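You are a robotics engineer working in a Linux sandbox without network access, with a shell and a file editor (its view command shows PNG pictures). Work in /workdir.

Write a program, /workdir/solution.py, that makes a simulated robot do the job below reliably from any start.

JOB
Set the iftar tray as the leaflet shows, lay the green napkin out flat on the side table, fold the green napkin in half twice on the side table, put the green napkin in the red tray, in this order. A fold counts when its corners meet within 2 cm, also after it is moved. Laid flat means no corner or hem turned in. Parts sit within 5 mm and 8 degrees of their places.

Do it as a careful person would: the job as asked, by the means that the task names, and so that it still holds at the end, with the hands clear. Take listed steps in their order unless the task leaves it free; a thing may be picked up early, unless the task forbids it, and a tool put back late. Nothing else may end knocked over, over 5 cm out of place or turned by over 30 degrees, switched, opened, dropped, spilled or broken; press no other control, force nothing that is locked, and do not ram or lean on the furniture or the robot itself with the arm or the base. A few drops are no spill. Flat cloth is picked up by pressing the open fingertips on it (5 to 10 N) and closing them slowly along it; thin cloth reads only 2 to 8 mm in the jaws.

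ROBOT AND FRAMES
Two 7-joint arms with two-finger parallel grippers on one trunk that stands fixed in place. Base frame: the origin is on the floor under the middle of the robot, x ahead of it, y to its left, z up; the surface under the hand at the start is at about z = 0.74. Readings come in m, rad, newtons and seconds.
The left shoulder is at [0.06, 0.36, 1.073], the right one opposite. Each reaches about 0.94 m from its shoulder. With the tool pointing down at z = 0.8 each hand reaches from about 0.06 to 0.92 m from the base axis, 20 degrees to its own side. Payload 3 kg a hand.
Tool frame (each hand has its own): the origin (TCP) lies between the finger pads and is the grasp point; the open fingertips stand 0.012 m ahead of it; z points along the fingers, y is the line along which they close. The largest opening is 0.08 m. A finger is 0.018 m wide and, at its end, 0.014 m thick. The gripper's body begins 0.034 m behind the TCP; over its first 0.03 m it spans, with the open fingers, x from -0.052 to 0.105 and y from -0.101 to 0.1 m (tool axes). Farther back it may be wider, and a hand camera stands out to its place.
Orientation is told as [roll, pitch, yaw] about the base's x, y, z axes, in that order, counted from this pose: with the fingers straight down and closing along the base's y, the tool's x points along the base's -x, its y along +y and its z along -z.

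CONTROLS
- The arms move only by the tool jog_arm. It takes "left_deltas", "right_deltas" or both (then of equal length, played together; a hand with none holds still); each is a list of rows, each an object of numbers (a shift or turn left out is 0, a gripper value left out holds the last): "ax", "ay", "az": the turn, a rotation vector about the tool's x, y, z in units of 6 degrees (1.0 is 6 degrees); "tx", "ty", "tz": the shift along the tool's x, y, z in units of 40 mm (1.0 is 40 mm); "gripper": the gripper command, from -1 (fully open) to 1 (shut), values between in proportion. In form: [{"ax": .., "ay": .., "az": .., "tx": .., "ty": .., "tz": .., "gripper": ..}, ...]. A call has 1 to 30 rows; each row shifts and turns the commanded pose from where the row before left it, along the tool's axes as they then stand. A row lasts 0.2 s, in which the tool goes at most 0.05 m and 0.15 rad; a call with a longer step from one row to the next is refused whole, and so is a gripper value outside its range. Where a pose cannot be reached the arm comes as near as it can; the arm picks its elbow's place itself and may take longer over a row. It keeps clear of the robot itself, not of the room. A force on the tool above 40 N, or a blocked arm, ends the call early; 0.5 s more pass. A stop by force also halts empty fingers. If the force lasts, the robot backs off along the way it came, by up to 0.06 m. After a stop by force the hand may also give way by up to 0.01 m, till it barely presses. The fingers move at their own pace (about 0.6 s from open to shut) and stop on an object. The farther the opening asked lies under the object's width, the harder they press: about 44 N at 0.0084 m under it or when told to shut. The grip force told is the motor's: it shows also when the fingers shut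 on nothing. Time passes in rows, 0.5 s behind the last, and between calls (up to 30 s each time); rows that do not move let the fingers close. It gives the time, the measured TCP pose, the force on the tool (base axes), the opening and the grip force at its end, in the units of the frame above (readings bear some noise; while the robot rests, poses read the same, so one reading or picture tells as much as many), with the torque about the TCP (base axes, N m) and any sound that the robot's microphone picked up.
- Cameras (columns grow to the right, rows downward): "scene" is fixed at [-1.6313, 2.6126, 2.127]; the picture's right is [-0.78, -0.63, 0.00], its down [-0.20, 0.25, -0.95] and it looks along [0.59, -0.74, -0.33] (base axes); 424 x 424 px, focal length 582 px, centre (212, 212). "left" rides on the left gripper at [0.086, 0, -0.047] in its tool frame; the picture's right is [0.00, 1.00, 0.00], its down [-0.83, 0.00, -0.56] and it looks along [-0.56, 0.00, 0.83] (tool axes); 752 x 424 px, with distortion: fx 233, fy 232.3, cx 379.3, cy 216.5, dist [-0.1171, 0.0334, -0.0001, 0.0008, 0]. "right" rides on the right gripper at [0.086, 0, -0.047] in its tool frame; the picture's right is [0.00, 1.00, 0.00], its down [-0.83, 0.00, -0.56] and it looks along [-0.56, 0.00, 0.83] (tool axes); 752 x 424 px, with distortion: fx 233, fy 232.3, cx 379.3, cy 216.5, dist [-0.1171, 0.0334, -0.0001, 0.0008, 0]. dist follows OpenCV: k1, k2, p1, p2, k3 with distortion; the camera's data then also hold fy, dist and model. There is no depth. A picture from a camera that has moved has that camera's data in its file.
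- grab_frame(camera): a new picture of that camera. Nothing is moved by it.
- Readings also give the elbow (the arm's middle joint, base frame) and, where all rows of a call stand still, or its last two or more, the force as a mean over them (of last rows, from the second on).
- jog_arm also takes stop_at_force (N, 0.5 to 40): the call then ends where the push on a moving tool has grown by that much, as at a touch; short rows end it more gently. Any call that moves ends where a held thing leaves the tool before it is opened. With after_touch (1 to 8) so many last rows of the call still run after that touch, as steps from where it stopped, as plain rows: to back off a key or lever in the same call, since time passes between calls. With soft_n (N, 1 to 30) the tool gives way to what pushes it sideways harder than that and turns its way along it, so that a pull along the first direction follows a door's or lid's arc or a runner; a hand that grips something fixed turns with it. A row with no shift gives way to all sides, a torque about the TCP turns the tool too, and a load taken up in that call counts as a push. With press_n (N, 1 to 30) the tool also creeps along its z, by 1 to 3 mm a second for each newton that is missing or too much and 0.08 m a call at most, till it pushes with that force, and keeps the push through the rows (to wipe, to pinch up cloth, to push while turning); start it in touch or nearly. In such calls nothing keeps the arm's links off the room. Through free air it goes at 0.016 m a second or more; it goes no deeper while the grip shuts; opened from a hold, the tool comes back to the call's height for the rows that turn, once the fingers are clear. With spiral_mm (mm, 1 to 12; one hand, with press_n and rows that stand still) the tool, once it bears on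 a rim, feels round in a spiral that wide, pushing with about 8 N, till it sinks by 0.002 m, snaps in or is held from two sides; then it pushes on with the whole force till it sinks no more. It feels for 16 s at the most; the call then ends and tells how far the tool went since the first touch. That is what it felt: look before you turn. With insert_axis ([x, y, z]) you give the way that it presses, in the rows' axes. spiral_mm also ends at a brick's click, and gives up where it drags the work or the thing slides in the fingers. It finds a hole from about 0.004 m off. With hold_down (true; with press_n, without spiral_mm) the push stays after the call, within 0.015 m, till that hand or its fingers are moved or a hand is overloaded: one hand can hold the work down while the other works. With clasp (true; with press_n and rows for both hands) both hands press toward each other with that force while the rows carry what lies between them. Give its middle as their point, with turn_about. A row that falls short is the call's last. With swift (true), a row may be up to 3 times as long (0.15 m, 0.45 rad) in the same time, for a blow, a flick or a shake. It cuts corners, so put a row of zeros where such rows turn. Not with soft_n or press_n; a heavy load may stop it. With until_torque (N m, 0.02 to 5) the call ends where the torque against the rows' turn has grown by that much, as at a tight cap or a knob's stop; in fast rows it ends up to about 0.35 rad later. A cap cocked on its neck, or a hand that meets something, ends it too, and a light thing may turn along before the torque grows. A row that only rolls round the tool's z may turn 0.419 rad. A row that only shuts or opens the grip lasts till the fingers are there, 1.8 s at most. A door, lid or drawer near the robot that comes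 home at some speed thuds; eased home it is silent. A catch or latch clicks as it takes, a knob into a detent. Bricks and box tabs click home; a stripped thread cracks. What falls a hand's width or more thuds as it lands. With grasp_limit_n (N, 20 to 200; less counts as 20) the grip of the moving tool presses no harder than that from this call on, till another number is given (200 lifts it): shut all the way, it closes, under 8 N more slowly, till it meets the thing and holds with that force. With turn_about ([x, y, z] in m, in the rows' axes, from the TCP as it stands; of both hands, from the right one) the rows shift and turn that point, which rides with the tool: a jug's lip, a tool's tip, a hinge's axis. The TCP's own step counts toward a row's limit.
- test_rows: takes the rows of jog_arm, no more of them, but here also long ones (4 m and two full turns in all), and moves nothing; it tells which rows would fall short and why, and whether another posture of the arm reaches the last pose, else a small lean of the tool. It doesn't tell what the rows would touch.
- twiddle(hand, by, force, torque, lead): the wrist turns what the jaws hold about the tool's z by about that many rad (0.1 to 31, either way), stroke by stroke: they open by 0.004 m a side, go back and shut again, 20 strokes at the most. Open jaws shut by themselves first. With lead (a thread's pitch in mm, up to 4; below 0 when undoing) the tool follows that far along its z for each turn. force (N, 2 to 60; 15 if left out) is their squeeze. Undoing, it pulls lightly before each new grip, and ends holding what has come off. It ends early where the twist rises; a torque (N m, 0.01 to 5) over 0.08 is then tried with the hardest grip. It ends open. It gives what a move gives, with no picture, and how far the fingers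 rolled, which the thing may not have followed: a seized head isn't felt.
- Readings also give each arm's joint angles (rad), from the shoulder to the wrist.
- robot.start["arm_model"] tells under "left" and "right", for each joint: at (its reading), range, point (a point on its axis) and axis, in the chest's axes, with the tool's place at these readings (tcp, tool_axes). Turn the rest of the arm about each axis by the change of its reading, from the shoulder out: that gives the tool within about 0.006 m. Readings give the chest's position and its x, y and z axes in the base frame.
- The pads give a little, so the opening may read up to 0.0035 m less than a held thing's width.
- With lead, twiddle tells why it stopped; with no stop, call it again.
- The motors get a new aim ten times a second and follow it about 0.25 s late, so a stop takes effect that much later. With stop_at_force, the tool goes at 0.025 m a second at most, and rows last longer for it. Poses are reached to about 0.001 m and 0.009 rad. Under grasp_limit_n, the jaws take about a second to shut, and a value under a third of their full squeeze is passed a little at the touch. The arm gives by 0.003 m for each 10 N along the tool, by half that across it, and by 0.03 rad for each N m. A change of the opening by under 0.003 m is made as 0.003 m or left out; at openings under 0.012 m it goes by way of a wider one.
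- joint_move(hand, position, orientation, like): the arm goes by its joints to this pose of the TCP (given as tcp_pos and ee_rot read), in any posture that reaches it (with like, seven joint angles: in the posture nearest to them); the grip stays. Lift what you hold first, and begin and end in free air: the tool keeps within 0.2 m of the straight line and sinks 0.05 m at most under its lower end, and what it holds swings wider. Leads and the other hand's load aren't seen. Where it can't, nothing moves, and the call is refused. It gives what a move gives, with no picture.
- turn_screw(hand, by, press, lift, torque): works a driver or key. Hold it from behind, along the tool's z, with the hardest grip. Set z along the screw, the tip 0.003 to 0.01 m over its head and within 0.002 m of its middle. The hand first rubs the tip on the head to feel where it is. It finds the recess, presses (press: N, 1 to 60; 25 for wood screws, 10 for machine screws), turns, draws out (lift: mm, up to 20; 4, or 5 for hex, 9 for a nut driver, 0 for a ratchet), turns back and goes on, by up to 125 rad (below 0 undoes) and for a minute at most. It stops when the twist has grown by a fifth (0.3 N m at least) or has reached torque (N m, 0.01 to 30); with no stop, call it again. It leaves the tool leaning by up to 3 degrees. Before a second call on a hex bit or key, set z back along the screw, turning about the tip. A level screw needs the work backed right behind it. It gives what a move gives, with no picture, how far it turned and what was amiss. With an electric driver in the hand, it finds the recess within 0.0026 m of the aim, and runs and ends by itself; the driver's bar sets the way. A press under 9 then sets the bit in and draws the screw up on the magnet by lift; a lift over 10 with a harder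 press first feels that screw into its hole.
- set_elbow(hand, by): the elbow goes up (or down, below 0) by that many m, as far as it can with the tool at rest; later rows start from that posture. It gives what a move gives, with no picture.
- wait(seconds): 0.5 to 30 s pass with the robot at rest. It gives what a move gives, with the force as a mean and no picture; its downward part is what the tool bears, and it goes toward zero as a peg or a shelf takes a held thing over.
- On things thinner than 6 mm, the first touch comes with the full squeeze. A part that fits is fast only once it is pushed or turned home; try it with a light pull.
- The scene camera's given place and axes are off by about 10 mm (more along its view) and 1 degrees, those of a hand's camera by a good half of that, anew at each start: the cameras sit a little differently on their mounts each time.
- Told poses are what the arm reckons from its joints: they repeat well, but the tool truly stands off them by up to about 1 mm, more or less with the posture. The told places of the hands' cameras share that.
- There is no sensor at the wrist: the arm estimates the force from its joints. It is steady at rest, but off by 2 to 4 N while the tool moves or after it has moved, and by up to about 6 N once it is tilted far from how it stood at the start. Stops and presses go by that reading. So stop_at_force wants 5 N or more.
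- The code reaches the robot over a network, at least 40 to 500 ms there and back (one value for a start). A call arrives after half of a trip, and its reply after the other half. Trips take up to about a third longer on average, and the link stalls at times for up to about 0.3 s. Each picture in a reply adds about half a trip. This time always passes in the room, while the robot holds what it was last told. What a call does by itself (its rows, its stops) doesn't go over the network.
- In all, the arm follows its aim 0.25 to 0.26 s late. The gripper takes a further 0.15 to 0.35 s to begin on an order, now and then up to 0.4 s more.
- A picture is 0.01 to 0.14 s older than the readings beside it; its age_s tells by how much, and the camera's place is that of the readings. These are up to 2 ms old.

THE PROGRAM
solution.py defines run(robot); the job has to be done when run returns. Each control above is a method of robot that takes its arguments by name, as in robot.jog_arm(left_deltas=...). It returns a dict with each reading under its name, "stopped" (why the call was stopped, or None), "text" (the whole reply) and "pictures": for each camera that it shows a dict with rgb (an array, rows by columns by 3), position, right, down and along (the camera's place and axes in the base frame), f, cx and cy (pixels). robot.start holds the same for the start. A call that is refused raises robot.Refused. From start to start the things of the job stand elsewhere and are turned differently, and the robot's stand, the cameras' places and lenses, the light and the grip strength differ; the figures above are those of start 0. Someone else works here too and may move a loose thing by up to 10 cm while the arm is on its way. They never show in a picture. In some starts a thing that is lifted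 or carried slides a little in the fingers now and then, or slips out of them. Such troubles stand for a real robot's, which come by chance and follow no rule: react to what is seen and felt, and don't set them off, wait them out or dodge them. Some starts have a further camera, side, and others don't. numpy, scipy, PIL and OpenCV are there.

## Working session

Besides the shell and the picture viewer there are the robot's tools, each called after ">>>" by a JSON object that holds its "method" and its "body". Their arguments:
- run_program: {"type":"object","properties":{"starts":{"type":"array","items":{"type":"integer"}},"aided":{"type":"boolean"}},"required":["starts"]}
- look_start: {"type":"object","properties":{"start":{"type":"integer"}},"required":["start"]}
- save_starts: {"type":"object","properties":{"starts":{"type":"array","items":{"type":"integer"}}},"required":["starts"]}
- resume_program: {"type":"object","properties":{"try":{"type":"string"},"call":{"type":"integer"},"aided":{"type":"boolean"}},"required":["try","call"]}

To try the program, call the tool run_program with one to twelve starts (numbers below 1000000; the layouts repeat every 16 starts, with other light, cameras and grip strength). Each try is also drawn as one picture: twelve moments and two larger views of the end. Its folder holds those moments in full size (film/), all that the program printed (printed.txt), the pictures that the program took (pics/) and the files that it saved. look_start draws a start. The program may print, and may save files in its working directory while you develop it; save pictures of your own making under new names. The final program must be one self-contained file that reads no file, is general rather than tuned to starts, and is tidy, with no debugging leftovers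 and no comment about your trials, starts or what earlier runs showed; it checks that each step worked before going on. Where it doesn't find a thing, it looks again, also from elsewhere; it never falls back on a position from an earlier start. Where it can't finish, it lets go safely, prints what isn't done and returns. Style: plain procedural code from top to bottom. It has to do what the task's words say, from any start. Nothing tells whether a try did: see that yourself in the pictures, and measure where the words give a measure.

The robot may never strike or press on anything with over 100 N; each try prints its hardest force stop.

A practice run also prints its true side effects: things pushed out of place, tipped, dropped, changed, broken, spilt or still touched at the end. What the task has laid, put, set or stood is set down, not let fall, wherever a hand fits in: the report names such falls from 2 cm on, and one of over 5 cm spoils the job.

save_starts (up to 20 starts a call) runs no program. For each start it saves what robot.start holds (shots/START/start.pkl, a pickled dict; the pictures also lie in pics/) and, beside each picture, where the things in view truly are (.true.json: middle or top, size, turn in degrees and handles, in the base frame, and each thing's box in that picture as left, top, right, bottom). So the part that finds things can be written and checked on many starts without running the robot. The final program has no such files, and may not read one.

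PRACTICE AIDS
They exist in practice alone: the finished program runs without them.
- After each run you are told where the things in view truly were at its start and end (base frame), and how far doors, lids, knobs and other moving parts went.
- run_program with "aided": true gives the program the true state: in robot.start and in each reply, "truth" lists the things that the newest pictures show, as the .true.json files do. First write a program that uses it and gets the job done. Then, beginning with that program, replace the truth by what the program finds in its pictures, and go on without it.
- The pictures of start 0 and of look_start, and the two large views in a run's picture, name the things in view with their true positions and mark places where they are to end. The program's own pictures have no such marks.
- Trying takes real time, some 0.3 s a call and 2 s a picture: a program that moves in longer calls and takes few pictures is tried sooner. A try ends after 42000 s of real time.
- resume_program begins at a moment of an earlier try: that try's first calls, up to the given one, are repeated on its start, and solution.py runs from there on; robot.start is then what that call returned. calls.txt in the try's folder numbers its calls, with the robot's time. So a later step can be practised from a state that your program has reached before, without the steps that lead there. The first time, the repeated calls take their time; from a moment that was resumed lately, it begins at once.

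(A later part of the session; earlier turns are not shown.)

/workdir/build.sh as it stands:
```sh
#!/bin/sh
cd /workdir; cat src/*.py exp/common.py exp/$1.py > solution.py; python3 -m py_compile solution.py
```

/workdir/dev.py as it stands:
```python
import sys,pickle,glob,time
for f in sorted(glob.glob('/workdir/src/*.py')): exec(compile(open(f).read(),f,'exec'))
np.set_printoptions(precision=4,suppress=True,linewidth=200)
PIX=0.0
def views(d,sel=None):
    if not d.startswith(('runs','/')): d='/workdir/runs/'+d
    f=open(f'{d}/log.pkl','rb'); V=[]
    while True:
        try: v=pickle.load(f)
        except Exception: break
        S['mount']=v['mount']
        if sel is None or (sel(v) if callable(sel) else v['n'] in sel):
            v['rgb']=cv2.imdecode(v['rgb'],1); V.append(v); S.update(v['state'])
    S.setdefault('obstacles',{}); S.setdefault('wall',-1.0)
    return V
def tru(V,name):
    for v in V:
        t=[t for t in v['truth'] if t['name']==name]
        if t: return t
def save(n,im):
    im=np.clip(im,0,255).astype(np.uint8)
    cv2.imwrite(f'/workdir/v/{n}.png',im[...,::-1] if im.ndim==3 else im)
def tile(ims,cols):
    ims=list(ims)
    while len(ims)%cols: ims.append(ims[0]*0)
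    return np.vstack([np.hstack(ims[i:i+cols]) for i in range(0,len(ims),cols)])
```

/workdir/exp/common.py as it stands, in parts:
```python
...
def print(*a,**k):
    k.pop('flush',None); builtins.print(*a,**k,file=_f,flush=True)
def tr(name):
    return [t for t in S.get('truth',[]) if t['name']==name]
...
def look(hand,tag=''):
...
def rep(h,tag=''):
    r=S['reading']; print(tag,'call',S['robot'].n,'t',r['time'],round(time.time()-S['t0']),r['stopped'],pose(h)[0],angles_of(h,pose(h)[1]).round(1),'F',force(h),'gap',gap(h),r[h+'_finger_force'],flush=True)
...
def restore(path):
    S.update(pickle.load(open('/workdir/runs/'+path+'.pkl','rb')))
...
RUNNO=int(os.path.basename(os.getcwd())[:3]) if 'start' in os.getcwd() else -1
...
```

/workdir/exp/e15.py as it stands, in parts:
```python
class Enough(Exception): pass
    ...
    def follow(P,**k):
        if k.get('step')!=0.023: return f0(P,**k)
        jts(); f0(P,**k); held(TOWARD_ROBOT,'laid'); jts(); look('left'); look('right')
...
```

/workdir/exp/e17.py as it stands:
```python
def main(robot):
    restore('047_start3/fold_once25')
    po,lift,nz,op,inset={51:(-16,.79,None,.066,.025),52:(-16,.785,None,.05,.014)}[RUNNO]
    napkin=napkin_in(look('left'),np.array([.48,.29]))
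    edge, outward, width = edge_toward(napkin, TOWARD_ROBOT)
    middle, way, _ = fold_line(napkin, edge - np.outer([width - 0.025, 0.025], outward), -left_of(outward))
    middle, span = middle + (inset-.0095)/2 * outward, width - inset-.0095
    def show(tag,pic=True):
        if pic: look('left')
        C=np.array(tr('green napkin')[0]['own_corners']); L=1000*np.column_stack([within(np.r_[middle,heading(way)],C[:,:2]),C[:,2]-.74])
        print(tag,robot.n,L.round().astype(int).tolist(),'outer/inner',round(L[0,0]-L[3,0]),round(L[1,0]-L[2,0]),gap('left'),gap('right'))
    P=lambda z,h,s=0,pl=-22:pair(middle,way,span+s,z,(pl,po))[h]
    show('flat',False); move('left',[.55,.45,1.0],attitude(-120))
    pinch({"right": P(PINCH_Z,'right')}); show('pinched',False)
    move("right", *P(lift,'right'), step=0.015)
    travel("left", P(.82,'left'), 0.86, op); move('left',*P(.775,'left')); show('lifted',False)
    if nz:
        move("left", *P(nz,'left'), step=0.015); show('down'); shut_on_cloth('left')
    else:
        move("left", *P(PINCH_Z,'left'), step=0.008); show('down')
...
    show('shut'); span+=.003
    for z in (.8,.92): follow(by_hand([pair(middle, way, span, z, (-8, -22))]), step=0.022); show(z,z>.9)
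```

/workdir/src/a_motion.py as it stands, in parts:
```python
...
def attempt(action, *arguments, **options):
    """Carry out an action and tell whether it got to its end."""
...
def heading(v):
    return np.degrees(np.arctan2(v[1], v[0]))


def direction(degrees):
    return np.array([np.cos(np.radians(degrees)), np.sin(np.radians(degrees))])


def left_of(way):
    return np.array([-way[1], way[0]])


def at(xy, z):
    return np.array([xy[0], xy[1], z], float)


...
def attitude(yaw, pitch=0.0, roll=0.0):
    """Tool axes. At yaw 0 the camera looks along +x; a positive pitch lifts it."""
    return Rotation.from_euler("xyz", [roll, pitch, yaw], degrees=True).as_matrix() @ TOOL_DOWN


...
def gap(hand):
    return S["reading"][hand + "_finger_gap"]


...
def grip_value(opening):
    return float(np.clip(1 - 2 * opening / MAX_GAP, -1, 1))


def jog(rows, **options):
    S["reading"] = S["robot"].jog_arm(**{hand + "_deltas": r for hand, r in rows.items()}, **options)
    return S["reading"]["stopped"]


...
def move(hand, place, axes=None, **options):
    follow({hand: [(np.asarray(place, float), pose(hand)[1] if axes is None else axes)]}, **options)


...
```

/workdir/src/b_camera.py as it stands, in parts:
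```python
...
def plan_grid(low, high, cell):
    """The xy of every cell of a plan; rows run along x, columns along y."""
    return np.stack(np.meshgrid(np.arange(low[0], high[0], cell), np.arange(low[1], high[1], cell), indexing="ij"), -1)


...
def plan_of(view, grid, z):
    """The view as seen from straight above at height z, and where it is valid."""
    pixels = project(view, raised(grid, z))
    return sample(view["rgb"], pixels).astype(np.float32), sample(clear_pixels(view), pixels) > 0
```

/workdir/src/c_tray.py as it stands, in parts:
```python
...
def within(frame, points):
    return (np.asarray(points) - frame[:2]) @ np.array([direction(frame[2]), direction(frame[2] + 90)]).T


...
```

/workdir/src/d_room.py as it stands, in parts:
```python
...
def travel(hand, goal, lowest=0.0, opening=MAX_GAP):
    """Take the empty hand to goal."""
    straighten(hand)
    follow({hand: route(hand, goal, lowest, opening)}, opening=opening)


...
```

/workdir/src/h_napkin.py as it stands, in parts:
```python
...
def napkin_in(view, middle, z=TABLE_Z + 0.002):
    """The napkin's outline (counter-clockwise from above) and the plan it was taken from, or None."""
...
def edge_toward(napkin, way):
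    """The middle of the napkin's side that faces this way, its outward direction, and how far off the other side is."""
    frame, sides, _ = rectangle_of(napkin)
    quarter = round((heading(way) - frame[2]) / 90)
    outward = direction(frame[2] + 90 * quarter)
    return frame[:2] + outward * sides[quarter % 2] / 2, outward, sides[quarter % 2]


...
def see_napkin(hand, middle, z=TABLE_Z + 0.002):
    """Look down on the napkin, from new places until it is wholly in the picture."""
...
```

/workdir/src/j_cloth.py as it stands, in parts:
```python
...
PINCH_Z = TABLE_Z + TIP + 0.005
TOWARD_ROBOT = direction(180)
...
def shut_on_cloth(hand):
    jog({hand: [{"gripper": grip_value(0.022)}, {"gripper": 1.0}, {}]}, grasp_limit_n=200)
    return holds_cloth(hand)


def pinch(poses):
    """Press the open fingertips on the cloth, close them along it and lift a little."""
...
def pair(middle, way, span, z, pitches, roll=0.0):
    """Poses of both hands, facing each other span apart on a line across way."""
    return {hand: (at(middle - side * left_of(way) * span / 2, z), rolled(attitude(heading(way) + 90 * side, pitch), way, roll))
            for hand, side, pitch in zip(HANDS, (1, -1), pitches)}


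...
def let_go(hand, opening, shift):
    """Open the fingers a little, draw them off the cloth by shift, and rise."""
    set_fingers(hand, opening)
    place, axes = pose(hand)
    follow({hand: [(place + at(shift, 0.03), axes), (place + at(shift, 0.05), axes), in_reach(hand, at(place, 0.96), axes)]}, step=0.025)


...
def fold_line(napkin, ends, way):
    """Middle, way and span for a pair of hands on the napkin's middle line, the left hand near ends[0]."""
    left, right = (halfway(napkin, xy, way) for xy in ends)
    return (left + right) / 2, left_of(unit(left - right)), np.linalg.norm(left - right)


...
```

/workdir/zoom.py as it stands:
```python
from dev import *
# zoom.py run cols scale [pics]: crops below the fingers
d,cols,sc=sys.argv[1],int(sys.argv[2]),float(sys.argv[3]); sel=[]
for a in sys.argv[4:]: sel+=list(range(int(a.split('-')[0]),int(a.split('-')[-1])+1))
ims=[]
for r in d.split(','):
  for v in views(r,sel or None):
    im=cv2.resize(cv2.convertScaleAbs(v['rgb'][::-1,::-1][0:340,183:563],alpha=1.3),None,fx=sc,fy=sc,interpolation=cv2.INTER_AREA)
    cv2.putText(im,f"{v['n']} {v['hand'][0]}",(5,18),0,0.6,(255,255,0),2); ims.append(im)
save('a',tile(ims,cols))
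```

View /workdir/v/a.png

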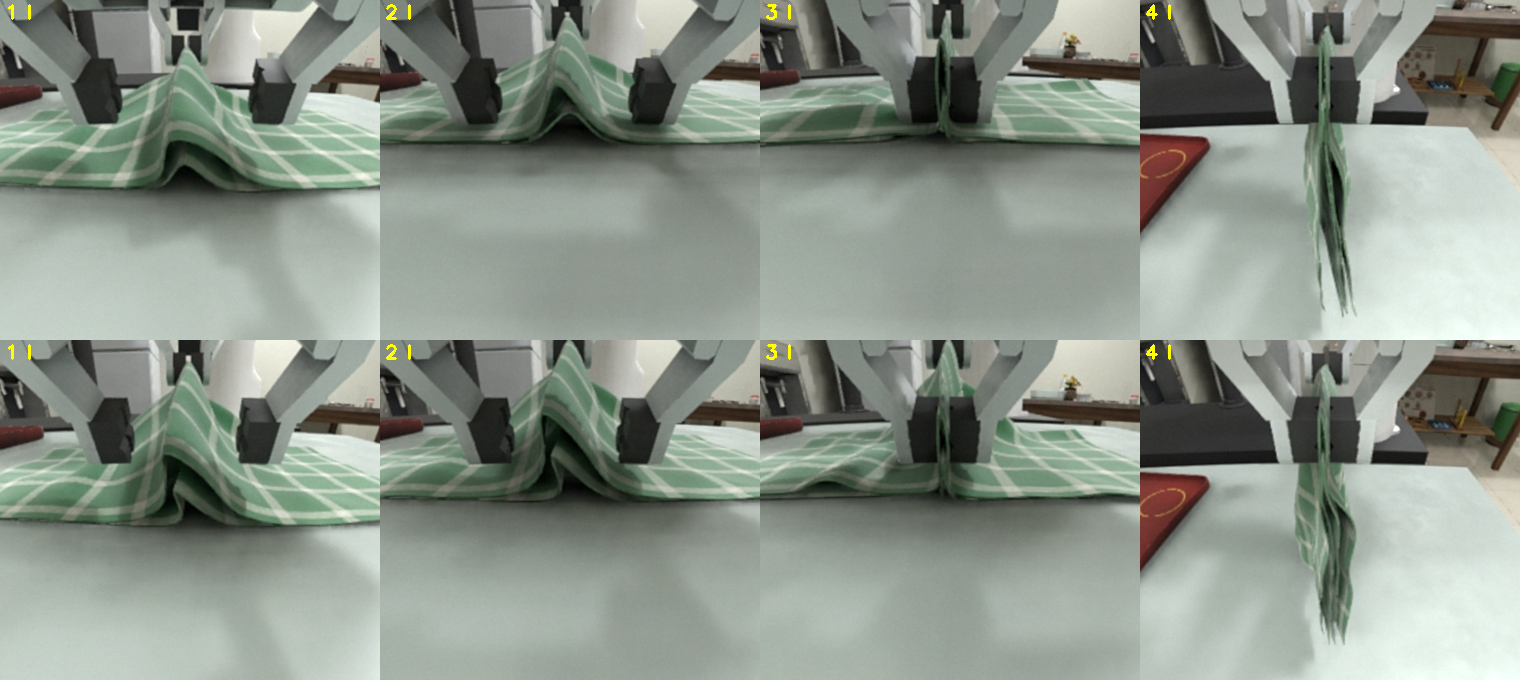

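```bash
cd /workdir && python3 - <<'E'
p='exp/e17.py'; s=open(p).read()
s=s.replace("{48:(-16,.79,None,.05,.025),49:(-16,.805,.765,.04,.025),50:(-22,.80,None,.04,.025)}","{51:(-16,.79,None,.066,.025),52:(-16,.785,None,.05,.014)}")
a=s.index("        jog({'left': [{}] * 4"); b=s.index("    show('shut')")
s=s[:a]+'''        jog({'left': [{}] * 4}, press_n=7, hold_down=True)
        for o0,o1 in ((op,.03),(.03,.015),(.015,.0065)):
            jog({'left': [{}]+[{"gripper": grip_value(o)} for o in np.linspace(o0,o1,int((o0-o1)/.007)+1)[1:]] + [{}]}, press_n=7, hold_down=True); show(o1); rep('left')
        jog({'left':[{'gripper':1},{}]},press_n=7)
'''+s[b:]
s=s.replace("show('lifted')","show('lifted',False)")
s=s[:s.index("    end=best_end")]
open(p,'w').write(s)
E
./build.sh e17
```

```text
(no output)
```

>>> {"method": "resume_program", "body": {"try": "047_start3", "call": 170, "aided": true}}

```text
start 3: the program ran to its end; ended at 272 s after 33 calls; force stops 0; side effects: napkin is still touched; picture: runs/051_start3/film.png
truly, at the start (base frame, m): red tray middle [0.422, -0.032, 0.748], turned 81.0 degrees; steel coaster middle [0.473, -0.321, 0.758], turned -86.0 degrees; tea glass middle [0.585, -0.429, 0.784], turned 171.0 degrees; glass cover middle [0.567, -0.225, 0.766], turned -114.0 degrees; date bowl middle [0.366, -0.252, 0.762], turned -86.0 degrees; date middle [0.482, -0.234, 0.759], turned -19.0 degrees; green napkin middle [0.476, 0.158, 0.759], its own corners [[0.447, 0.129, 0.741], [0.393, 0.172, 0.756], [0.443, 0.205, 0.754], [0.563, 0.099, 0.743]], 27% lying open; side table top [0.625, -0.065, 0.74], turned -90.0 degrees; red tray top [0.476, -0.041, 0.744], turned 81.0 degrees; iftar tray leaflet middle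 [0.801, -0.1, 0.873], turned -79.0 degrees; wooden board middle [0.446, -0.281, 0.745], turned -86.0 degrees
truly, at the end (base frame, m): red tray middle [0.422, -0.032, 0.748], turned 81.0 degrees; steel coaster middle [0.473, -0.321, 0.758], turned -86.0 degrees; tea glass middle [0.585, -0.429, 0.784], turned 171.0 degrees; glass cover middle [0.567, -0.225, 0.766], turned -114.0 degrees; date bowl middle [0.366, -0.252, 0.762], turned -86.0 degrees; date middle [0.265, -0.238, 0.749], turned -84.0 degrees; date middle [0.482, -0.234, 0.759], turned -19.0 degrees; date middle [0.272, -0.334, 0.749], turned -85.0 degrees; green napkin middle [0.484, 0.291, 0.85], its own corners [[0.563, 0.309, 0.79], [0.555, 0.301, 0.77], [0.568, 0.293, 0.791], [0.558, 0.279, 0.806]], 8% lying open; side table top [0.625, -0.065, 0.74], turned -90.0 degrees; red tray top [0.476, -0.041, 0.744], turned 81.0 degrees
```

>>> {"method": "resume_program", "body": {"try": "047_start3", "call": 170, "aided": true}}

```text
start 3: the program ran to its end; ended at 270 s after 33 calls; force stops 0; side effects: napkin is still touched; picture: runs/052_start3/film.png
truly, at the start (base frame, m): red tray middle [0.422, -0.032, 0.748], turned 81.0 degrees; steel coaster middle [0.473, -0.321, 0.758], turned -86.0 degrees; tea glass middle [0.585, -0.429, 0.784], turned 171.0 degrees; glass cover middle [0.567, -0.225, 0.766], turned -114.0 degrees; date bowl middle [0.366, -0.252, 0.762], turned -86.0 degrees; date middle [0.482, -0.234, 0.759], turned -19.0 degrees; green napkin middle [0.476, 0.158, 0.759], its own corners [[0.447, 0.129, 0.741], [0.393, 0.172, 0.756], [0.443, 0.205, 0.754], [0.563, 0.099, 0.743]], 27% lying open; side table top [0.625, -0.065, 0.74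], turned -90.0 degrees; red tray top [0.476, -0.041, 0.744], turned 81.0 degrees; iftar tray leaflet middle [0.801, -0.1, 0.873], turned -79.0 degrees; wooden board middle [0.446, -0.281, 0.745], turned -86.0 degrees
truly, at the end (base frame, m): red tray middle [0.422, -0.032, 0.748], turned 81.0 degrees; steel coaster middle [0.473, -0.321, 0.758], turned -86.0 degrees; tea glass middle [0.585, -0.429, 0.784], turned 171.0 degrees; glass cover middle [0.567, -0.225, 0.766], turned -114.0 degrees; date bowl middle [0.366, -0.252, 0.762], turned -86.0 degrees; date middle [0.265, -0.238, 0.749], turned -84.0 degrees; date middle [0.482, -0.234, 0.759], turned -19.0 degrees; date middle [0.272, -0.334, 0.749], turned -85.0 degrees; green napkin middle [0.482, 0.287, 0.844], its own corners [[0.563, 0.295, 0.786], [0.554, 0.288, 0.767], [0.554, 0.283, 0.769], [0.56, 0.28, 0.787]], 6% lying open; side table top [0.625, -0.065, 0.74], turned -90.0 degrees; red tray top [0.476, -0.041, 0.744], turned 81.0 degrees
```

```bash
cd /workdir; for r in 051 052; do grep -v "\[pic" runs/${r}_start3/log.txt | cut -c1-170 | tail -n +3; done; python3 zoom.py 051_start3,052_start3 6 0.85 1-6
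```

```text
lifted 16 [[141, -63, 2], [147, -61, 1], [-142, -63, 1], [-142, -60, 1]] outer/inner 283 289 0.0658 0.0034
down 19 [[140, -63, 2], [147, -61, 1], [-142, -63, 1], [-142, -60, 1]] outer/inner 282 289 0.0658 0.0034
0.03 22 [[121, -73, 2], [128, -72, 1], [-125, -72, 1], [-122, -71, 2]] outer/inner 243 253 0.0286 0.0034
 call 22 t 263.1 204 None [0.5272 0.2885 0.7567] [-180.2   -0.1   21.8] F [-0.4 -0.1  7.1] gap 0.0286 0.9
0.015 24 [[114, -78, 2], [124, -74, 1], [-122, -74, 1], [-107, -76, 1]] outer/inner 221 246 0.0135 0.0034
 call 24 t 265.3 228 None [0.5271 0.2882 0.7567] [-180.1   -0.1   21.6] F [-1.5  0.1  7.8] gap 0.0135 3.9
0.0065 26 [[113, -79, 2], [124, -74, 1], [-122, -74, 1], [-102, -78, 1]] outer/inner 215 246 0.0109 0.0034
 call 26 t 267.0 243 None [0.527  0.2877 0.7568] [-180.1   -0.1   21.6] F [-2.1  0.1  7.2] gap 0.0109 17.8
shut 28 [[116, -79, 2], [128, -74, 1], [-116, -75, 1], [-92, -79, 1]] outer/inner 208 244 0.0031 0.0034
0.8 30 [[109, -85, 2], [121, -80, 1], [-104, -83, 1], [-80, -87, 1]] outer/inner 189 225 0.0031 0.0034
0.92 33 [[20, -96, 50], [13, -88, 30], [4, -101, 50], [-12, -90, 66]] outer/inner 32 9 0.0031 0.0034
lifted 16 [[143, -60, 2], [149, -58, 1], [-144, -59, 1], [-144, -56, 1]] outer/inner 287 293 0.0499 0.0034
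down 19 [[143, -60, 2], [149, -58, 1], [-144, -59, 1], [-144, -57, 1]] outer/inner 287 293 0.0499 0.0034
0.03 22 [[133, -65, 2], [140, -63, 1], [-135, -65, 1], [-135, -63, 2]] outer/inner 268 275 0.0302 0.0034
 call 22 t 261.8 166 None [0.5379 0.2877 0.7566] [-180.1    0.    22. ] F [0.1 0.7 6.5] gap 0.0302 0.3
0.015 24 [[126, -71, 2], [134, -69, 1], [-128, -70, 1], [-127, -69, 2]] outer/inner 253 262 0.0138 0.0034
 call 24 t 263.8 186 None [0.5382 0.2875 0.7566] [-180.     0.1   22.1] F [0.6 0.8 6. ] gap 0.0138 0.9
0.0065 26 [[122, -74, 2], [132, -70, 1], [-129, -69, 1], [-122, -72, 1]] outer/inner 244 261 0.0062 0.0034
 call 26 t 265.9 202 None [0.5382 0.2876 0.7565] [-180.     0.1   21.7] F [-0.3  1.4  9. ] gap 0.0062 0.0
shut 28 [[121, -74, 2], [132, -70, 1], [-129, -69, 1], [-120, -73, 1]] outer/inner 241 261 0.0026 0.0034
0.8 30 [[107, -82, 2], [118, -78, 1], [-121, -72, 1], [-110, -77, 1]] outer/inner 217 239 0.0026 0.0034
0.92 33 [[15, -91, 46], [-3, -82, 27], [-9, -82, 28], [-22, -87, 47]] outer/inner 37 6 0.0026 0.0034
```

View /workdir/v/a.png

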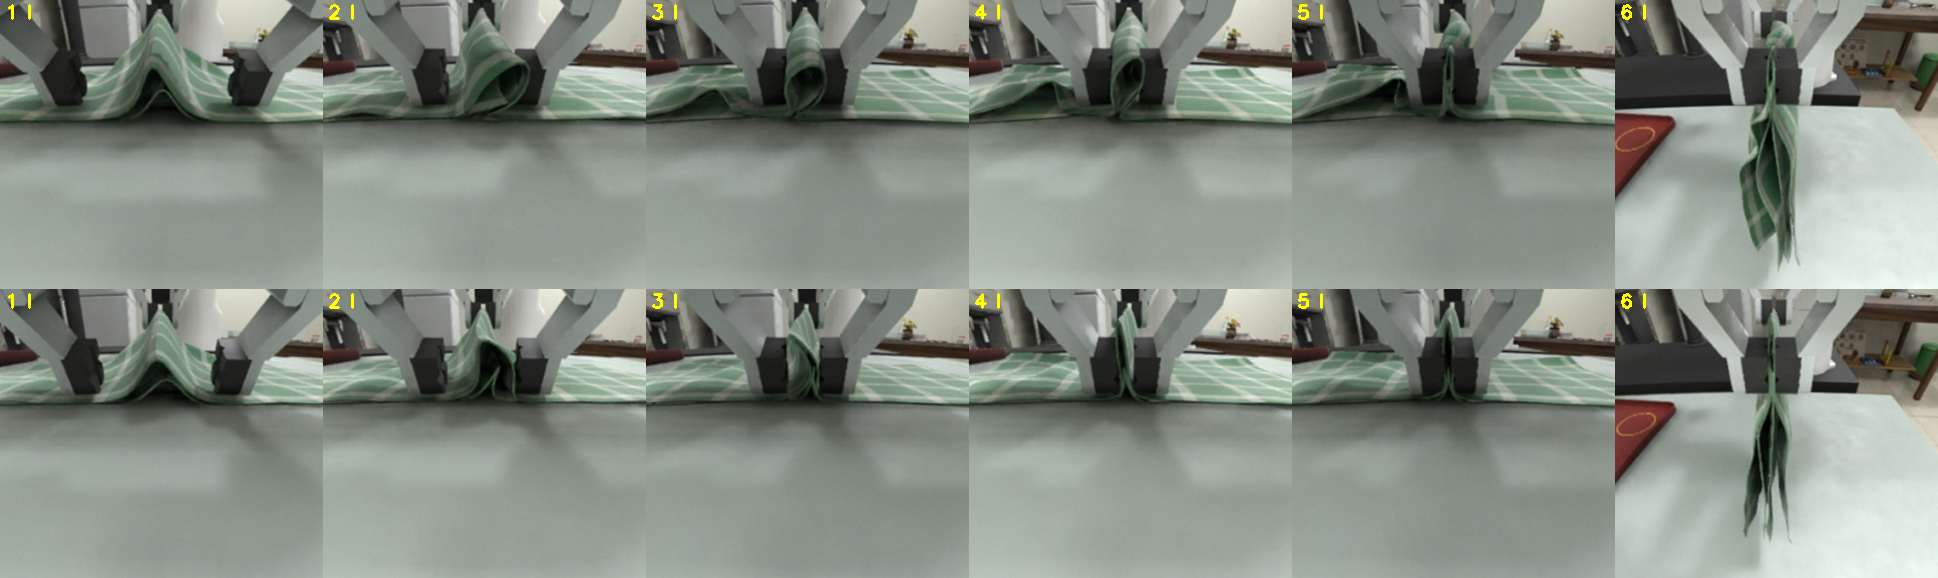

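```bash
cd /workdir && python3 - <<'E'
from dev import *
ims=[]
for r,sel in (('052_start3',[1,2,3,4,5,6]),('049_start3',[2,3]),('047_start3',[4]),('033_start0',[0])):
  for v in views(r,sel):
    im=v['rgb'][::-1,::-1][30:170,303:443].astype(np.float32); im=255*(im/190).clip(0,1)**0.6
    ims.append(cv2.resize(im,None,fx=2.7,fy=2.7,interpolation=cv2.INTER_CUBIC))
save('a',tile(ims,5))
E
```

```text
(no output)
```

View /workdir/v/a.png

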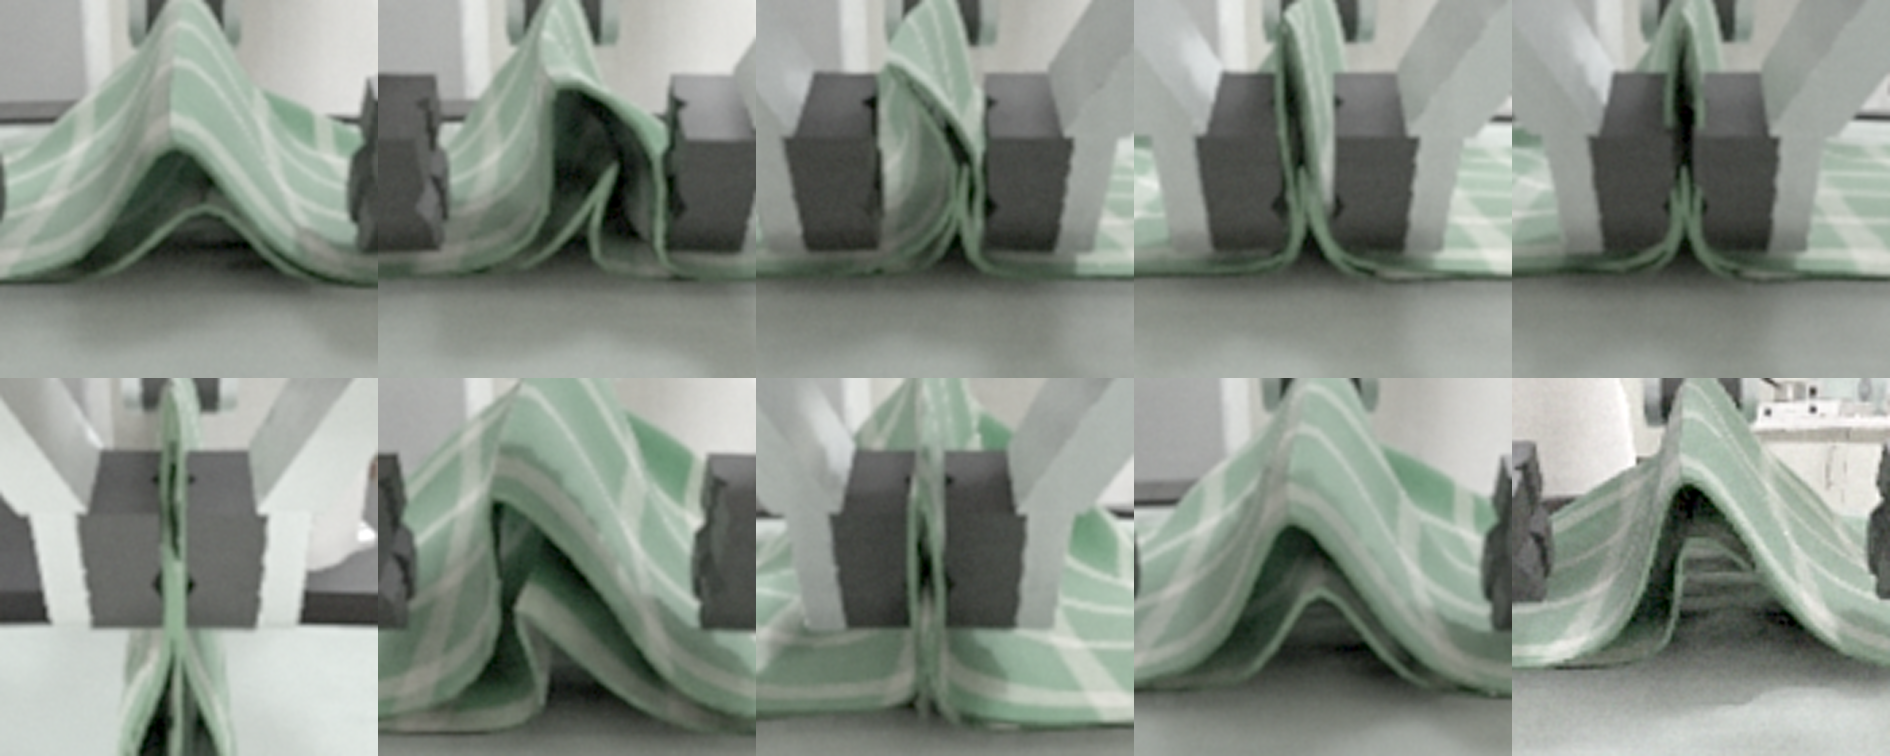

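```bash
cd /workdir
python3 - <<'E'
p='exp/e17.py'; s=open(p).read()
s=s.replace("{51:(-16,.79,None,.066,.025),52:(-16,.785,None,.05,.014)}","{53:(-16,.785,None,.027,.02),54:(-16,.79,None,.021,.02),55:(-16,.775,None,.031,.02)}")
a=s.index("        jog({'left': [{}] * 4"); b=s.index("    show('shut')")
s=s[:a]+'''        jog({'left': [{}] * 4 + [{"gripper": grip_value(o)} for o in np.arange(op-.006,.01,-.006)] + [{'gripper':1},{}]}, press_n=6, grasp_limit_n=200)
'''+s[b:]
open(p,'w').write(s)
E
./build.sh e17
cat > z2.py <<'E'
from dev import *
ims=[]
for r in sys.argv[1].split(','):
  for v in views(r,[int(a) for a in sys.argv[3:]]):
    im=v['rgb'][::-1,::-1][30:170,303:443].astype(np.float32); im=255*(im/190).clip(0,1)**0.6
    ims.append(cv2.resize(im,None,fx=2,fy=2,interpolation=cv2.INTER_CUBIC))
save('a',tile(ims,int(sys.argv[2])))
E
```

```text
(no output)
```

>>> {"method": "resume_program", "body": {"try": "047_start3", "call": 170, "aided": true}}

```text
start 3: the program ran to its end; ended at 264 s after 26 calls; force stops 0; side effects: napkin is still touched; picture: runs/053_start3/film.png
truly, at the start (base frame, m): red tray middle [0.422, -0.032, 0.748], turned 81.0 degrees; steel coaster middle [0.473, -0.321, 0.758], turned -86.0 degrees; tea glass middle [0.585, -0.429, 0.784], turned 171.0 degrees; glass cover middle [0.567, -0.225, 0.766], turned -114.0 degrees; date bowl middle [0.366, -0.252, 0.762], turned -86.0 degrees; date middle [0.482, -0.234, 0.759], turned -19.0 degrees; green napkin middle [0.476, 0.158, 0.759], its own corners [[0.447, 0.129, 0.741], [0.393, 0.172, 0.756], [0.443, 0.205, 0.754], [0.563, 0.099, 0.743]], 27% lying open; side table top [0.625, -0.065, 0.74], turned -90.0 degrees; red tray top [0.476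, -0.041, 0.744], turned 81.0 degrees; iftar tray leaflet middle [0.801, -0.1, 0.873], turned -79.0 degrees; wooden board middle [0.446, -0.281, 0.745], turned -86.0 degrees
truly, at the end (base frame, m): red tray middle [0.422, -0.032, 0.748], turned 81.0 degrees; steel coaster middle [0.473, -0.321, 0.758], turned -86.0 degrees; tea glass middle [0.585, -0.429, 0.784], turned 171.0 degrees; glass cover middle [0.567, -0.225, 0.766], turned -114.0 degrees; date bowl middle [0.366, -0.252, 0.762], turned -86.0 degrees; date middle [0.265, -0.238, 0.749], turned -84.0 degrees; date middle [0.482, -0.234, 0.759], turned -19.0 degrees; date middle [0.272, -0.334, 0.749], turned -85.0 degrees; green napkin middle [0.456, 0.287, 0.83], its own corners [[0.547, 0.292, 0.772], [0.462, 0.327, 0.741], [0.457, 0.253, 0.741], [0.541, 0.287, 0.771]], 10% lying open; side table top [0.625, -0.065, 0.74], turned -90.0 degrees; red tray top [0.476, -0.041, 0.744], turned 81.0 degrees
```

>>> {"method": "resume_program", "body": {"try": "047_start3", "call": 170, "aided": true}}

```text
start 3: the program ran to its end; ended at 264 s after 26 calls; force stops 0; side effects: napkin is still touched; picture: runs/054_start3/film.png
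truly, at the start (base frame, m): red tray middle [0.422, -0.032, 0.748], turned 81.0 degrees; steel coaster middle [0.473, -0.321, 0.758], turned -86.0 degrees; tea glass middle [0.585, -0.429, 0.784], turned 171.0 degrees; glass cover middle [0.567, -0.225, 0.766], turned -114.0 degrees; date bowl middle [0.366, -0.252, 0.762], turned -86.0 degrees; date middle [0.482, -0.234, 0.759], turned -19.0 degrees; green napkin middle [0.476, 0.158, 0.759], its own corners [[0.447, 0.129, 0.741], [0.393, 0.172, 0.756], [0.443, 0.205, 0.754], [0.563, 0.099, 0.743]], 27% lying open; side table top [0.625, -0.065, 0.74], turned -90.0 degrees; red tray top [0.476, -0.041, 0.744], turned 81.0 degrees; iftar tray leaflet middle [0.801, -0.1, 0.873], turned -79.0 degrees; wooden board middle [0.446, -0.281, 0.745], turned -86.0 degrees
truly, at the end (base frame, m): red tray middle [0.422, -0.032, 0.748], turned 81.0 degrees; steel coaster middle [0.473, -0.321, 0.758], turned -86.0 degrees; tea glass middle [0.585, -0.429, 0.784], turned 171.0 degrees; glass cover middle [0.567, -0.225, 0.766], turned -114.0 degrees; date bowl middle [0.366, -0.252, 0.762], turned -86.0 degrees; date middle [0.265, -0.238, 0.749], turned -84.0 degrees; date middle [0.482, -0.234, 0.759], turned -19.0 degrees; date middle [0.272, -0.334, 0.749], turned -85.0 degrees; green napkin middle [0.455, 0.289, 0.829], its own corners [[0.545, 0.304, 0.771], [0.461, 0.328, 0.741], [0.453, 0.251, 0.741], [0.542, 0.277, 0.77]], 11% lying open; side table top [0.625, -0.065, 0.74], turned -90.0 degrees; red tray top [0.476, -0.041, 0.744], turned 81.0 degrees
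```

>>> {"method": "resume_program", "body": {"try": "047_start3", "call": 170, "aided": true}}

```text
start 3: the program ran to its end; ended at 265 s after 26 calls; force stops 0; side effects: napkin is still touched; picture: runs/055_start3/film.png
truly, at the start (base frame, m): red tray middle [0.422, -0.032, 0.748], turned 81.0 degrees; steel coaster middle [0.473, -0.321, 0.758], turned -86.0 degrees; tea glass middle [0.585, -0.429, 0.784], turned 171.0 degrees; glass cover middle [0.567, -0.225, 0.766], turned -114.0 degrees; date bowl middle [0.366, -0.252, 0.762], turned -86.0 degrees; date middle [0.482, -0.234, 0.759], turned -19.0 degrees; green napkin middle [0.476, 0.158, 0.759], its own corners [[0.447, 0.129, 0.741], [0.393, 0.172, 0.756], [0.443, 0.205, 0.754], [0.563, 0.099, 0.743]], 27% lying open; side table top [0.625, -0.065, 0.74], turned -90.0 degrees; red tray top [0.476, -0.041, 0.744], turned 81.0 degrees; iftar tray leaflet middle [0.801, -0.1, 0.873], turned -79.0 degrees; wooden board middle [0.446, -0.281, 0.745], turned -86.0 degrees
truly, at the end (base frame, m): red tray middle [0.422, -0.032, 0.748], turned 81.0 degrees; steel coaster middle [0.473, -0.321, 0.758], turned -86.0 degrees; tea glass middle [0.585, -0.429, 0.784], turned 171.0 degrees; glass cover middle [0.567, -0.225, 0.766], turned -114.0 degrees; date bowl middle [0.366, -0.252, 0.762], turned -86.0 degrees; date middle [0.265, -0.238, 0.749], turned -84.0 degrees; date middle [0.482, -0.234, 0.759], turned -19.0 degrees; date middle [0.272, -0.334, 0.749], turned -85.0 degrees; green napkin middle [0.46, 0.289, 0.832], its own corners [[0.551, 0.286, 0.775], [0.472, 0.328, 0.741], [0.468, 0.258, 0.741], [0.546, 0.286, 0.771]], 9% lying open; side table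 top [0.625, -0.065, 0.74], turned -90.0 degrees; red tray top [0.476, -0.041, 0.744], turned 81.0 degrees
```

```bash
cd /workdir; for r in 053 054 055; do grep -v "\[pic" runs/${r}_start3/log.txt | cut -c1-170 | tail -n +3; done; python3 z2.py 053_start3,054_start3,055_start3 6 1 2
```

```text
lifted 16 [[142, -63, 2], [149, -61, 1], [-144, -62, 1], [-144, -59, 1]] outer/inner 286 293 0.0268 0.0034
down 19 [[142, -63, 2], [149, -61, 1], [-144, -61, 1], [-144, -59, 1]] outer/inner 286 293 0.0268 0.0034
shut 21 [[132, -71, 2], [147, -63, 1], [-144, -61, 1], [-134, -65, 1]] outer/inner 266 291 0.0021 0.0034
0.8 23 [[120, -76, 1], [136, -66, 1], [-133, -64, 1], [-124, -69, 1]] outer/inner 244 269 0.0021 0.0034
0.92 26 [[8, -78, 32], [39, 7, 1], [-36, 11, 1], [-11, -74, 31]] outer/inner 19 75 0.0021 0.0034
lifted 16 [[140, -61, 2], [147, -59, 1], [-142, -61, 1], [-142, -58, 2]] outer/inner 282 289 0.0208 0.0034
down 19 [[139, -61, 2], [147, -59, 1], [-143, -60, 1], [-143, -57, 2]] outer/inner 282 290 0.0208 0.0034
shut 21 [[132, -67, 2], [146, -60, 1], [-143, -60, 1], [-135, -63, 1]] outer/inner 267 289 0.0021 0.0034
0.8 23 [[121, -72, 2], [135, -65, 1], [-134, -61, 1], [-125, -66, 1]] outer/inner 246 269 0.0021 0.0034
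0.92 26 [[8, -76, 30], [40, 8, 1], [-37, 16, 1], [-3, -72, 30]] outer/inner 11 77 0.0021 0.0034
lifted 16 [[146, -64, 2], [152, -62, 1], [-147, -66, 1], [-147, -63, 1]] outer/inner 293 299 0.0315 0.0034
down 19 [[146, -64, 2], [152, -62, 1], [-147, -66, 1], [-147, -63, 1]] outer/inner 293 299 0.0315 0.0034
shut 21 [[131, -76, 1], [147, -67, 1], [-144, -68, 1], [-135, -72, 1]] outer/inner 266 291 0.0021 0.0034
0.8 23 [[118, -77, 1], [132, -67, 1], [-129, -70, 1], [-121, -75, 1]] outer/inner 239 261 0.0021 0.0034
0.92 26 [[-1, -83, 35], [40, -2, 1], [-30, 1, 1], [-14, -79, 32]] outer/inner 13 70 0.0021 0.0034
```

View /workdir/v/a.png

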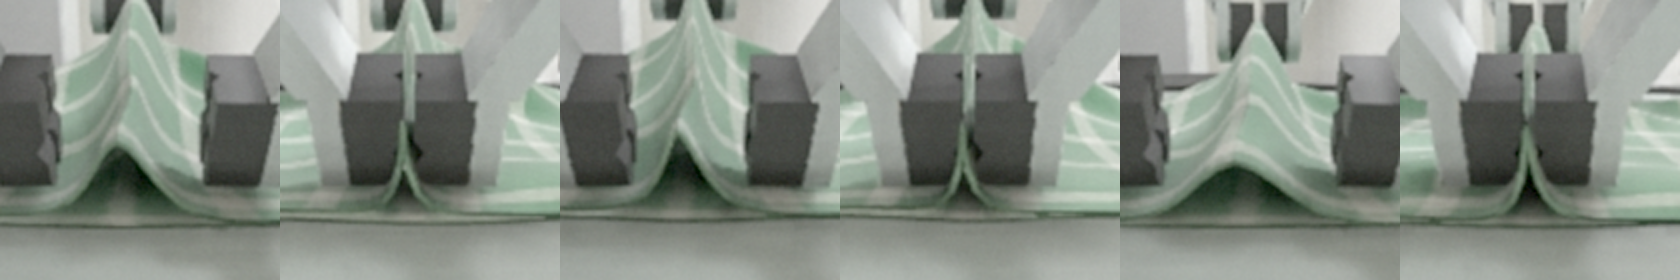

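```bash
cd /workdir
cat > exp/e18.py <<'E'
def main(robot):
    restore('047_start3/fold_once25')
    napkin=napkin_in(look('left'),np.array([.48,.29])); inset=.025
    edge, outward, width = edge_toward(napkin, TOWARD_ROBOT)
    middle, way, _ = fold_line(napkin, edge - np.outer([width - 0.025, 0.025], outward), -left_of(outward))
    middle, span = middle + (inset-.0095)/2 * outward, width - inset-.0095
    def show(tag,pic='left'):
        if pic: look(pic)
        C=np.array(tr('green napkin')[0]['own_corners']); L=1000*np.column_stack([within(np.r_[middle,heading(way)],C[:,:2]),C[:,2]-.74])
        print(tag,robot.n,L.round().astype(int).tolist(),'outer/inner',round(L[0,0]-L[3,0]),round(L[1,0]-L[2,0]),gap('left'),gap('right'))
    P=lambda z,h,s=0,po=-16:pair(middle,way,span+s,z,(-22,po))[h]
    if RUNNO==56:
        move('left',[.55,.45,1.0],attitude(-120))
        pinch({"right": P(PINCH_Z,'right')}); show('pinched',None)
        move("right", *P(.79,'right'), step=0.015)
        travel("left", P(.82,'left',.04), 0.86); move('left',*P(.775,'left',.04)); show('lifted')
        for z,p in ((.79,-32),(.805,-42),(.825,-42),(.85,-42),(.88,-42),(.92,-42)):
            attempt(move,'right',*P(z,'right',0,p),step=.015) or attempt(move,'right',*P(z,'right',0,-30),step=.015); show((z,p))
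    else:
        O=edge-0.01*outward; a0=heading(way); R=.132
        Q=lambda a,r,z:(at(O+r*direction(a0-a),z),attitude(a0-a))
        travel('left',Q(0,R,.8),.88,.04); move('left',*Q(0,R,.761),step=.015); show('down'); shut_on_cloth('left'); show('shut',None)
        for A in (range(0,91,15),range(105,181,15)):
            follow({'left':[Q(a,np.sqrt(R*R-h*h),.757+h) for a in A for h in [np.interp(a,[0,30,150,180],[.015,.055,.045,.015])]]},step=.02); show(A)
        let_go('left',.02,.01*outward); see_napkin('left',middle); show('end',None)
E
./build.sh e18
```

```text
(no output)
```

>>> {"method": "resume_program", "body": {"try": "047_start3", "call": 170, "aided": true}}

```text
start 3: the program ran to its end; ended at 265 s after 35 calls; force stops 0; side effects: napkin is still touched; picture: runs/056_start3/film.png
truly, at the start (base frame, m): red tray middle [0.422, -0.032, 0.748], turned 81.0 degrees; steel coaster middle [0.473, -0.321, 0.758], turned -86.0 degrees; tea glass middle [0.585, -0.429, 0.784], turned 171.0 degrees; glass cover middle [0.567, -0.225, 0.766], turned -114.0 degrees; date bowl middle [0.366, -0.252, 0.762], turned -86.0 degrees; date middle [0.482, -0.234, 0.759], turned -19.0 degrees; green napkin middle [0.476, 0.158, 0.759], its own corners [[0.447, 0.129, 0.741], [0.393, 0.172, 0.756], [0.443, 0.205, 0.754], [0.563, 0.099, 0.743]], 27% lying open; side table top [0.625, -0.065, 0.74], turned -90.0 degrees; red tray top [0.476, -0.041, 0.744], turned 81.0 degrees; iftar tray leaflet middle [0.801, -0.1, 0.873], turned -79.0 degrees; wooden board middle [0.446, -0.281, 0.745], turned -86.0 degrees
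truly, at the end (base frame, m): red tray middle [0.422, -0.032, 0.748], turned 81.0 degrees; steel coaster middle [0.473, -0.321, 0.758], turned -86.0 degrees; tea glass middle [0.585, -0.429, 0.784], turned 171.0 degrees; glass cover middle [0.567, -0.225, 0.766], turned -114.0 degrees; date bowl middle [0.366, -0.252, 0.762], turned -86.0 degrees; date middle [0.265, -0.238, 0.749], turned -84.0 degrees; date middle [0.482, -0.234, 0.759], turned -19.0 degrees; date middle [0.272, -0.334, 0.749], turned -85.0 degrees; green napkin middle [0.438, 0.288, 0.83], its own corners [[0.475, 0.311, 0.746], [0.476, 0.324, 0.741], [0.454, 0.279, 0.741], [0.44, 0.303, 0.746]], 12% lying open; side table top [0.625, -0.065, 0.74], turned -90.0 degrees; red tray top [0.476, -0.041, 0.744], turned 81.0 degrees
```

>>> {"method": "resume_program", "body": {"try": "047_start3", "call": 170, "aided": true}}

```text
start 3: the program ran to its end; ended at 258 s after 20 calls; force stops 0; side effects: none; picture: runs/057_start3/film.png
truly, at the start (base frame, m): red tray middle [0.422, -0.032, 0.748], turned 81.0 degrees; steel coaster middle [0.473, -0.321, 0.758], turned -86.0 degrees; tea glass middle [0.585, -0.429, 0.784], turned 171.0 degrees; glass cover middle [0.567, -0.225, 0.766], turned -114.0 degrees; date bowl middle [0.366, -0.252, 0.762], turned -86.0 degrees; date middle [0.482, -0.234, 0.759], turned -19.0 degrees; green napkin middle [0.476, 0.158, 0.759], its own corners [[0.447, 0.129, 0.741], [0.393, 0.172, 0.756], [0.443, 0.205, 0.754], [0.563, 0.099, 0.743]], 27% lying open; side table top [0.625, -0.065, 0.74], turned -90.0 degrees; red tray top [0.476, -0.041, 0.744], turned 81.0 degrees; iftar tray leaflet middle [0.801, -0.1, 0.873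], turned -79.0 degrees; wooden board middle [0.446, -0.281, 0.745], turned -86.0 degrees
truly, at the end (base frame, m): red tray middle [0.422, -0.032, 0.748], turned 81.0 degrees; steel coaster middle [0.473, -0.321, 0.758], turned -86.0 degrees; tea glass middle [0.585, -0.429, 0.784], turned 171.0 degrees; glass cover middle [0.567, -0.225, 0.766], turned -114.0 degrees; date bowl middle [0.366, -0.252, 0.762], turned -86.0 degrees; date middle [0.265, -0.238, 0.749], turned -84.0 degrees; date middle [0.482, -0.234, 0.759], turned -19.0 degrees; date middle [0.272, -0.334, 0.749], turned -85.0 degrees; green napkin middle [0.463, 0.203, 0.743], its own corners [[0.523, 0.124, 0.743], [0.542, 0.138, 0.743], [0.53, 0.129, 0.741], [0.532, 0.127, 0.742]], 26% lying open; side table top [0.625, -0.065, 0.74], turned -90.0 degrees; red tray top [0.476, -0.041, 0.744], turned 81.0 degrees; wooden board middle [0.446, -0.281, 0.745], turned -86.0 degrees
```

```bash
cd /workdir; for r in 056 057; do grep -v "\[pic" runs/${r}_start3/log.txt | cut -c1-170 ; done; python3 zoom.py 056_start3,057_start3 6 0.85 1-7
```

```text
pinched 10 [[145, -67, 2], [152, -65, 1], [-148, -69, 1], [-149, -66, 1]] outer/inner 294 300 0.0798 0.0034
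lifted 17 [[140, -64, 2], [148, -62, 1], [-143, -64, 1], [-144, -61, 1]] outer/inner 284 291 0.0798 0.0034
(0.79, -32) 20 [[139, -62, 2], [148, -61, 1], [-142, -63, 1], [-141, -60, 2]] outer/inner 280 290 0.0798 0.0034
(0.805, -42) 23 [[130, -58, 2], [139, -56, 1], [-133, -57, 1], [-130, -55, 2]] outer/inner 260 272 0.0798 0.0034
(0.825, -42) 26 [[114, -48, 2], [123, -46, 1], [-118, -50, 1], [-113, -48, 2]] outer/inner 227 241 0.0798 0.0034
(0.85, -42) 29 [[92, -37, 2], [104, -34, 1], [-92, -37, 1], [-86, -36, 2]] outer/inner 178 196 0.0798 0.0034
(0.88, -42) 32 [[62, -22, 2], [74, -18, 1], [-50, -23, 1], [-38, -20, 2]] outer/inner 100 124 0.0798 0.0034
(0.92, -42) 35 [[23, -8, 6], [36, -9, 1], [-9, 13, 1], [15, 27, 6]] outer/inner 8 45 0.0798 0.0034
down 6 [[152, -82, 2], [158, -80, 1], [-148, -80, 1], [-151, -80, 1]] outer/inner 303 306 0.0398 0.0798
shut 7 [[155, -75, 2], [159, -77, 1], [-146, -80, 1], [-148, -82, 1]] outer/inner 303 305 0.0018 0.0798
range(0, 91, 15) 10 [[98, -115, 1], [122, -95, 5], [-146, -80, 1], [-148, -82, 1]] outer/inner 246 268 0.0018 0.0798
range(105, 181, 15) 13 [[-165, -56, 3], [-150, -75, 3], [-159, -63, 1], [-161, -65, 2]] outer/inner -4 9 0.0018 0.0798
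end 20 [[-164, -56, 3], [-150, -75, 3], [-159, -63, 1], [-161, -65, 2]] outer/inner -3 9 0.0798 0.0798
```

View /workdir/v/a.png

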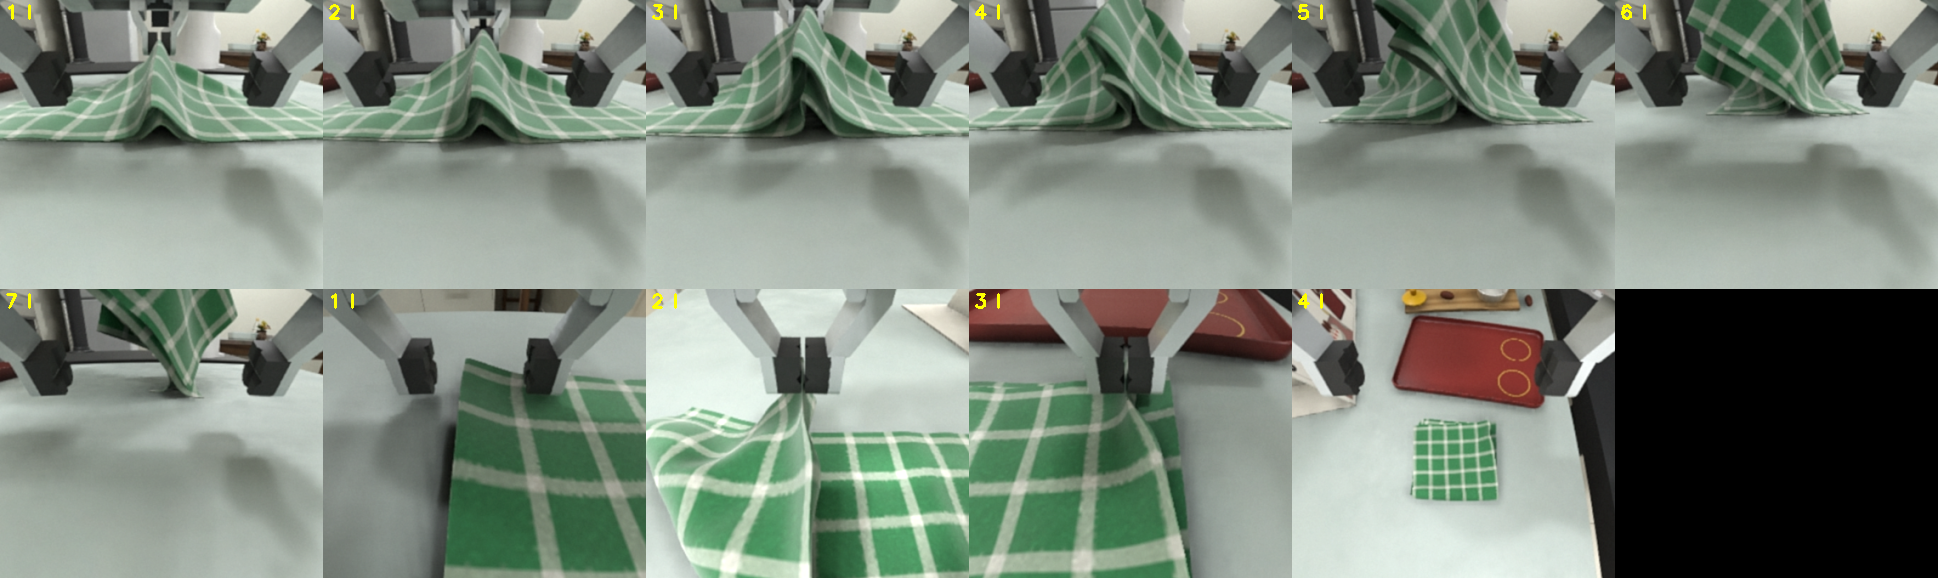

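```bash
cd /workdir
python3 - <<'E'
from dev import *
V=views('057_start3')
g=plan_grid([.36,.1],[.572,.312],.0005); p=plan_of(V[4],g,.743)[0][::-1,::-1]*1.4
save('a',np.hstack([V[2]['rgb'][::-1,::-1][:,:600],V[3]['rgb'][::-1,::-1][:,:600],p]))
E
```

```text
(no output)
```

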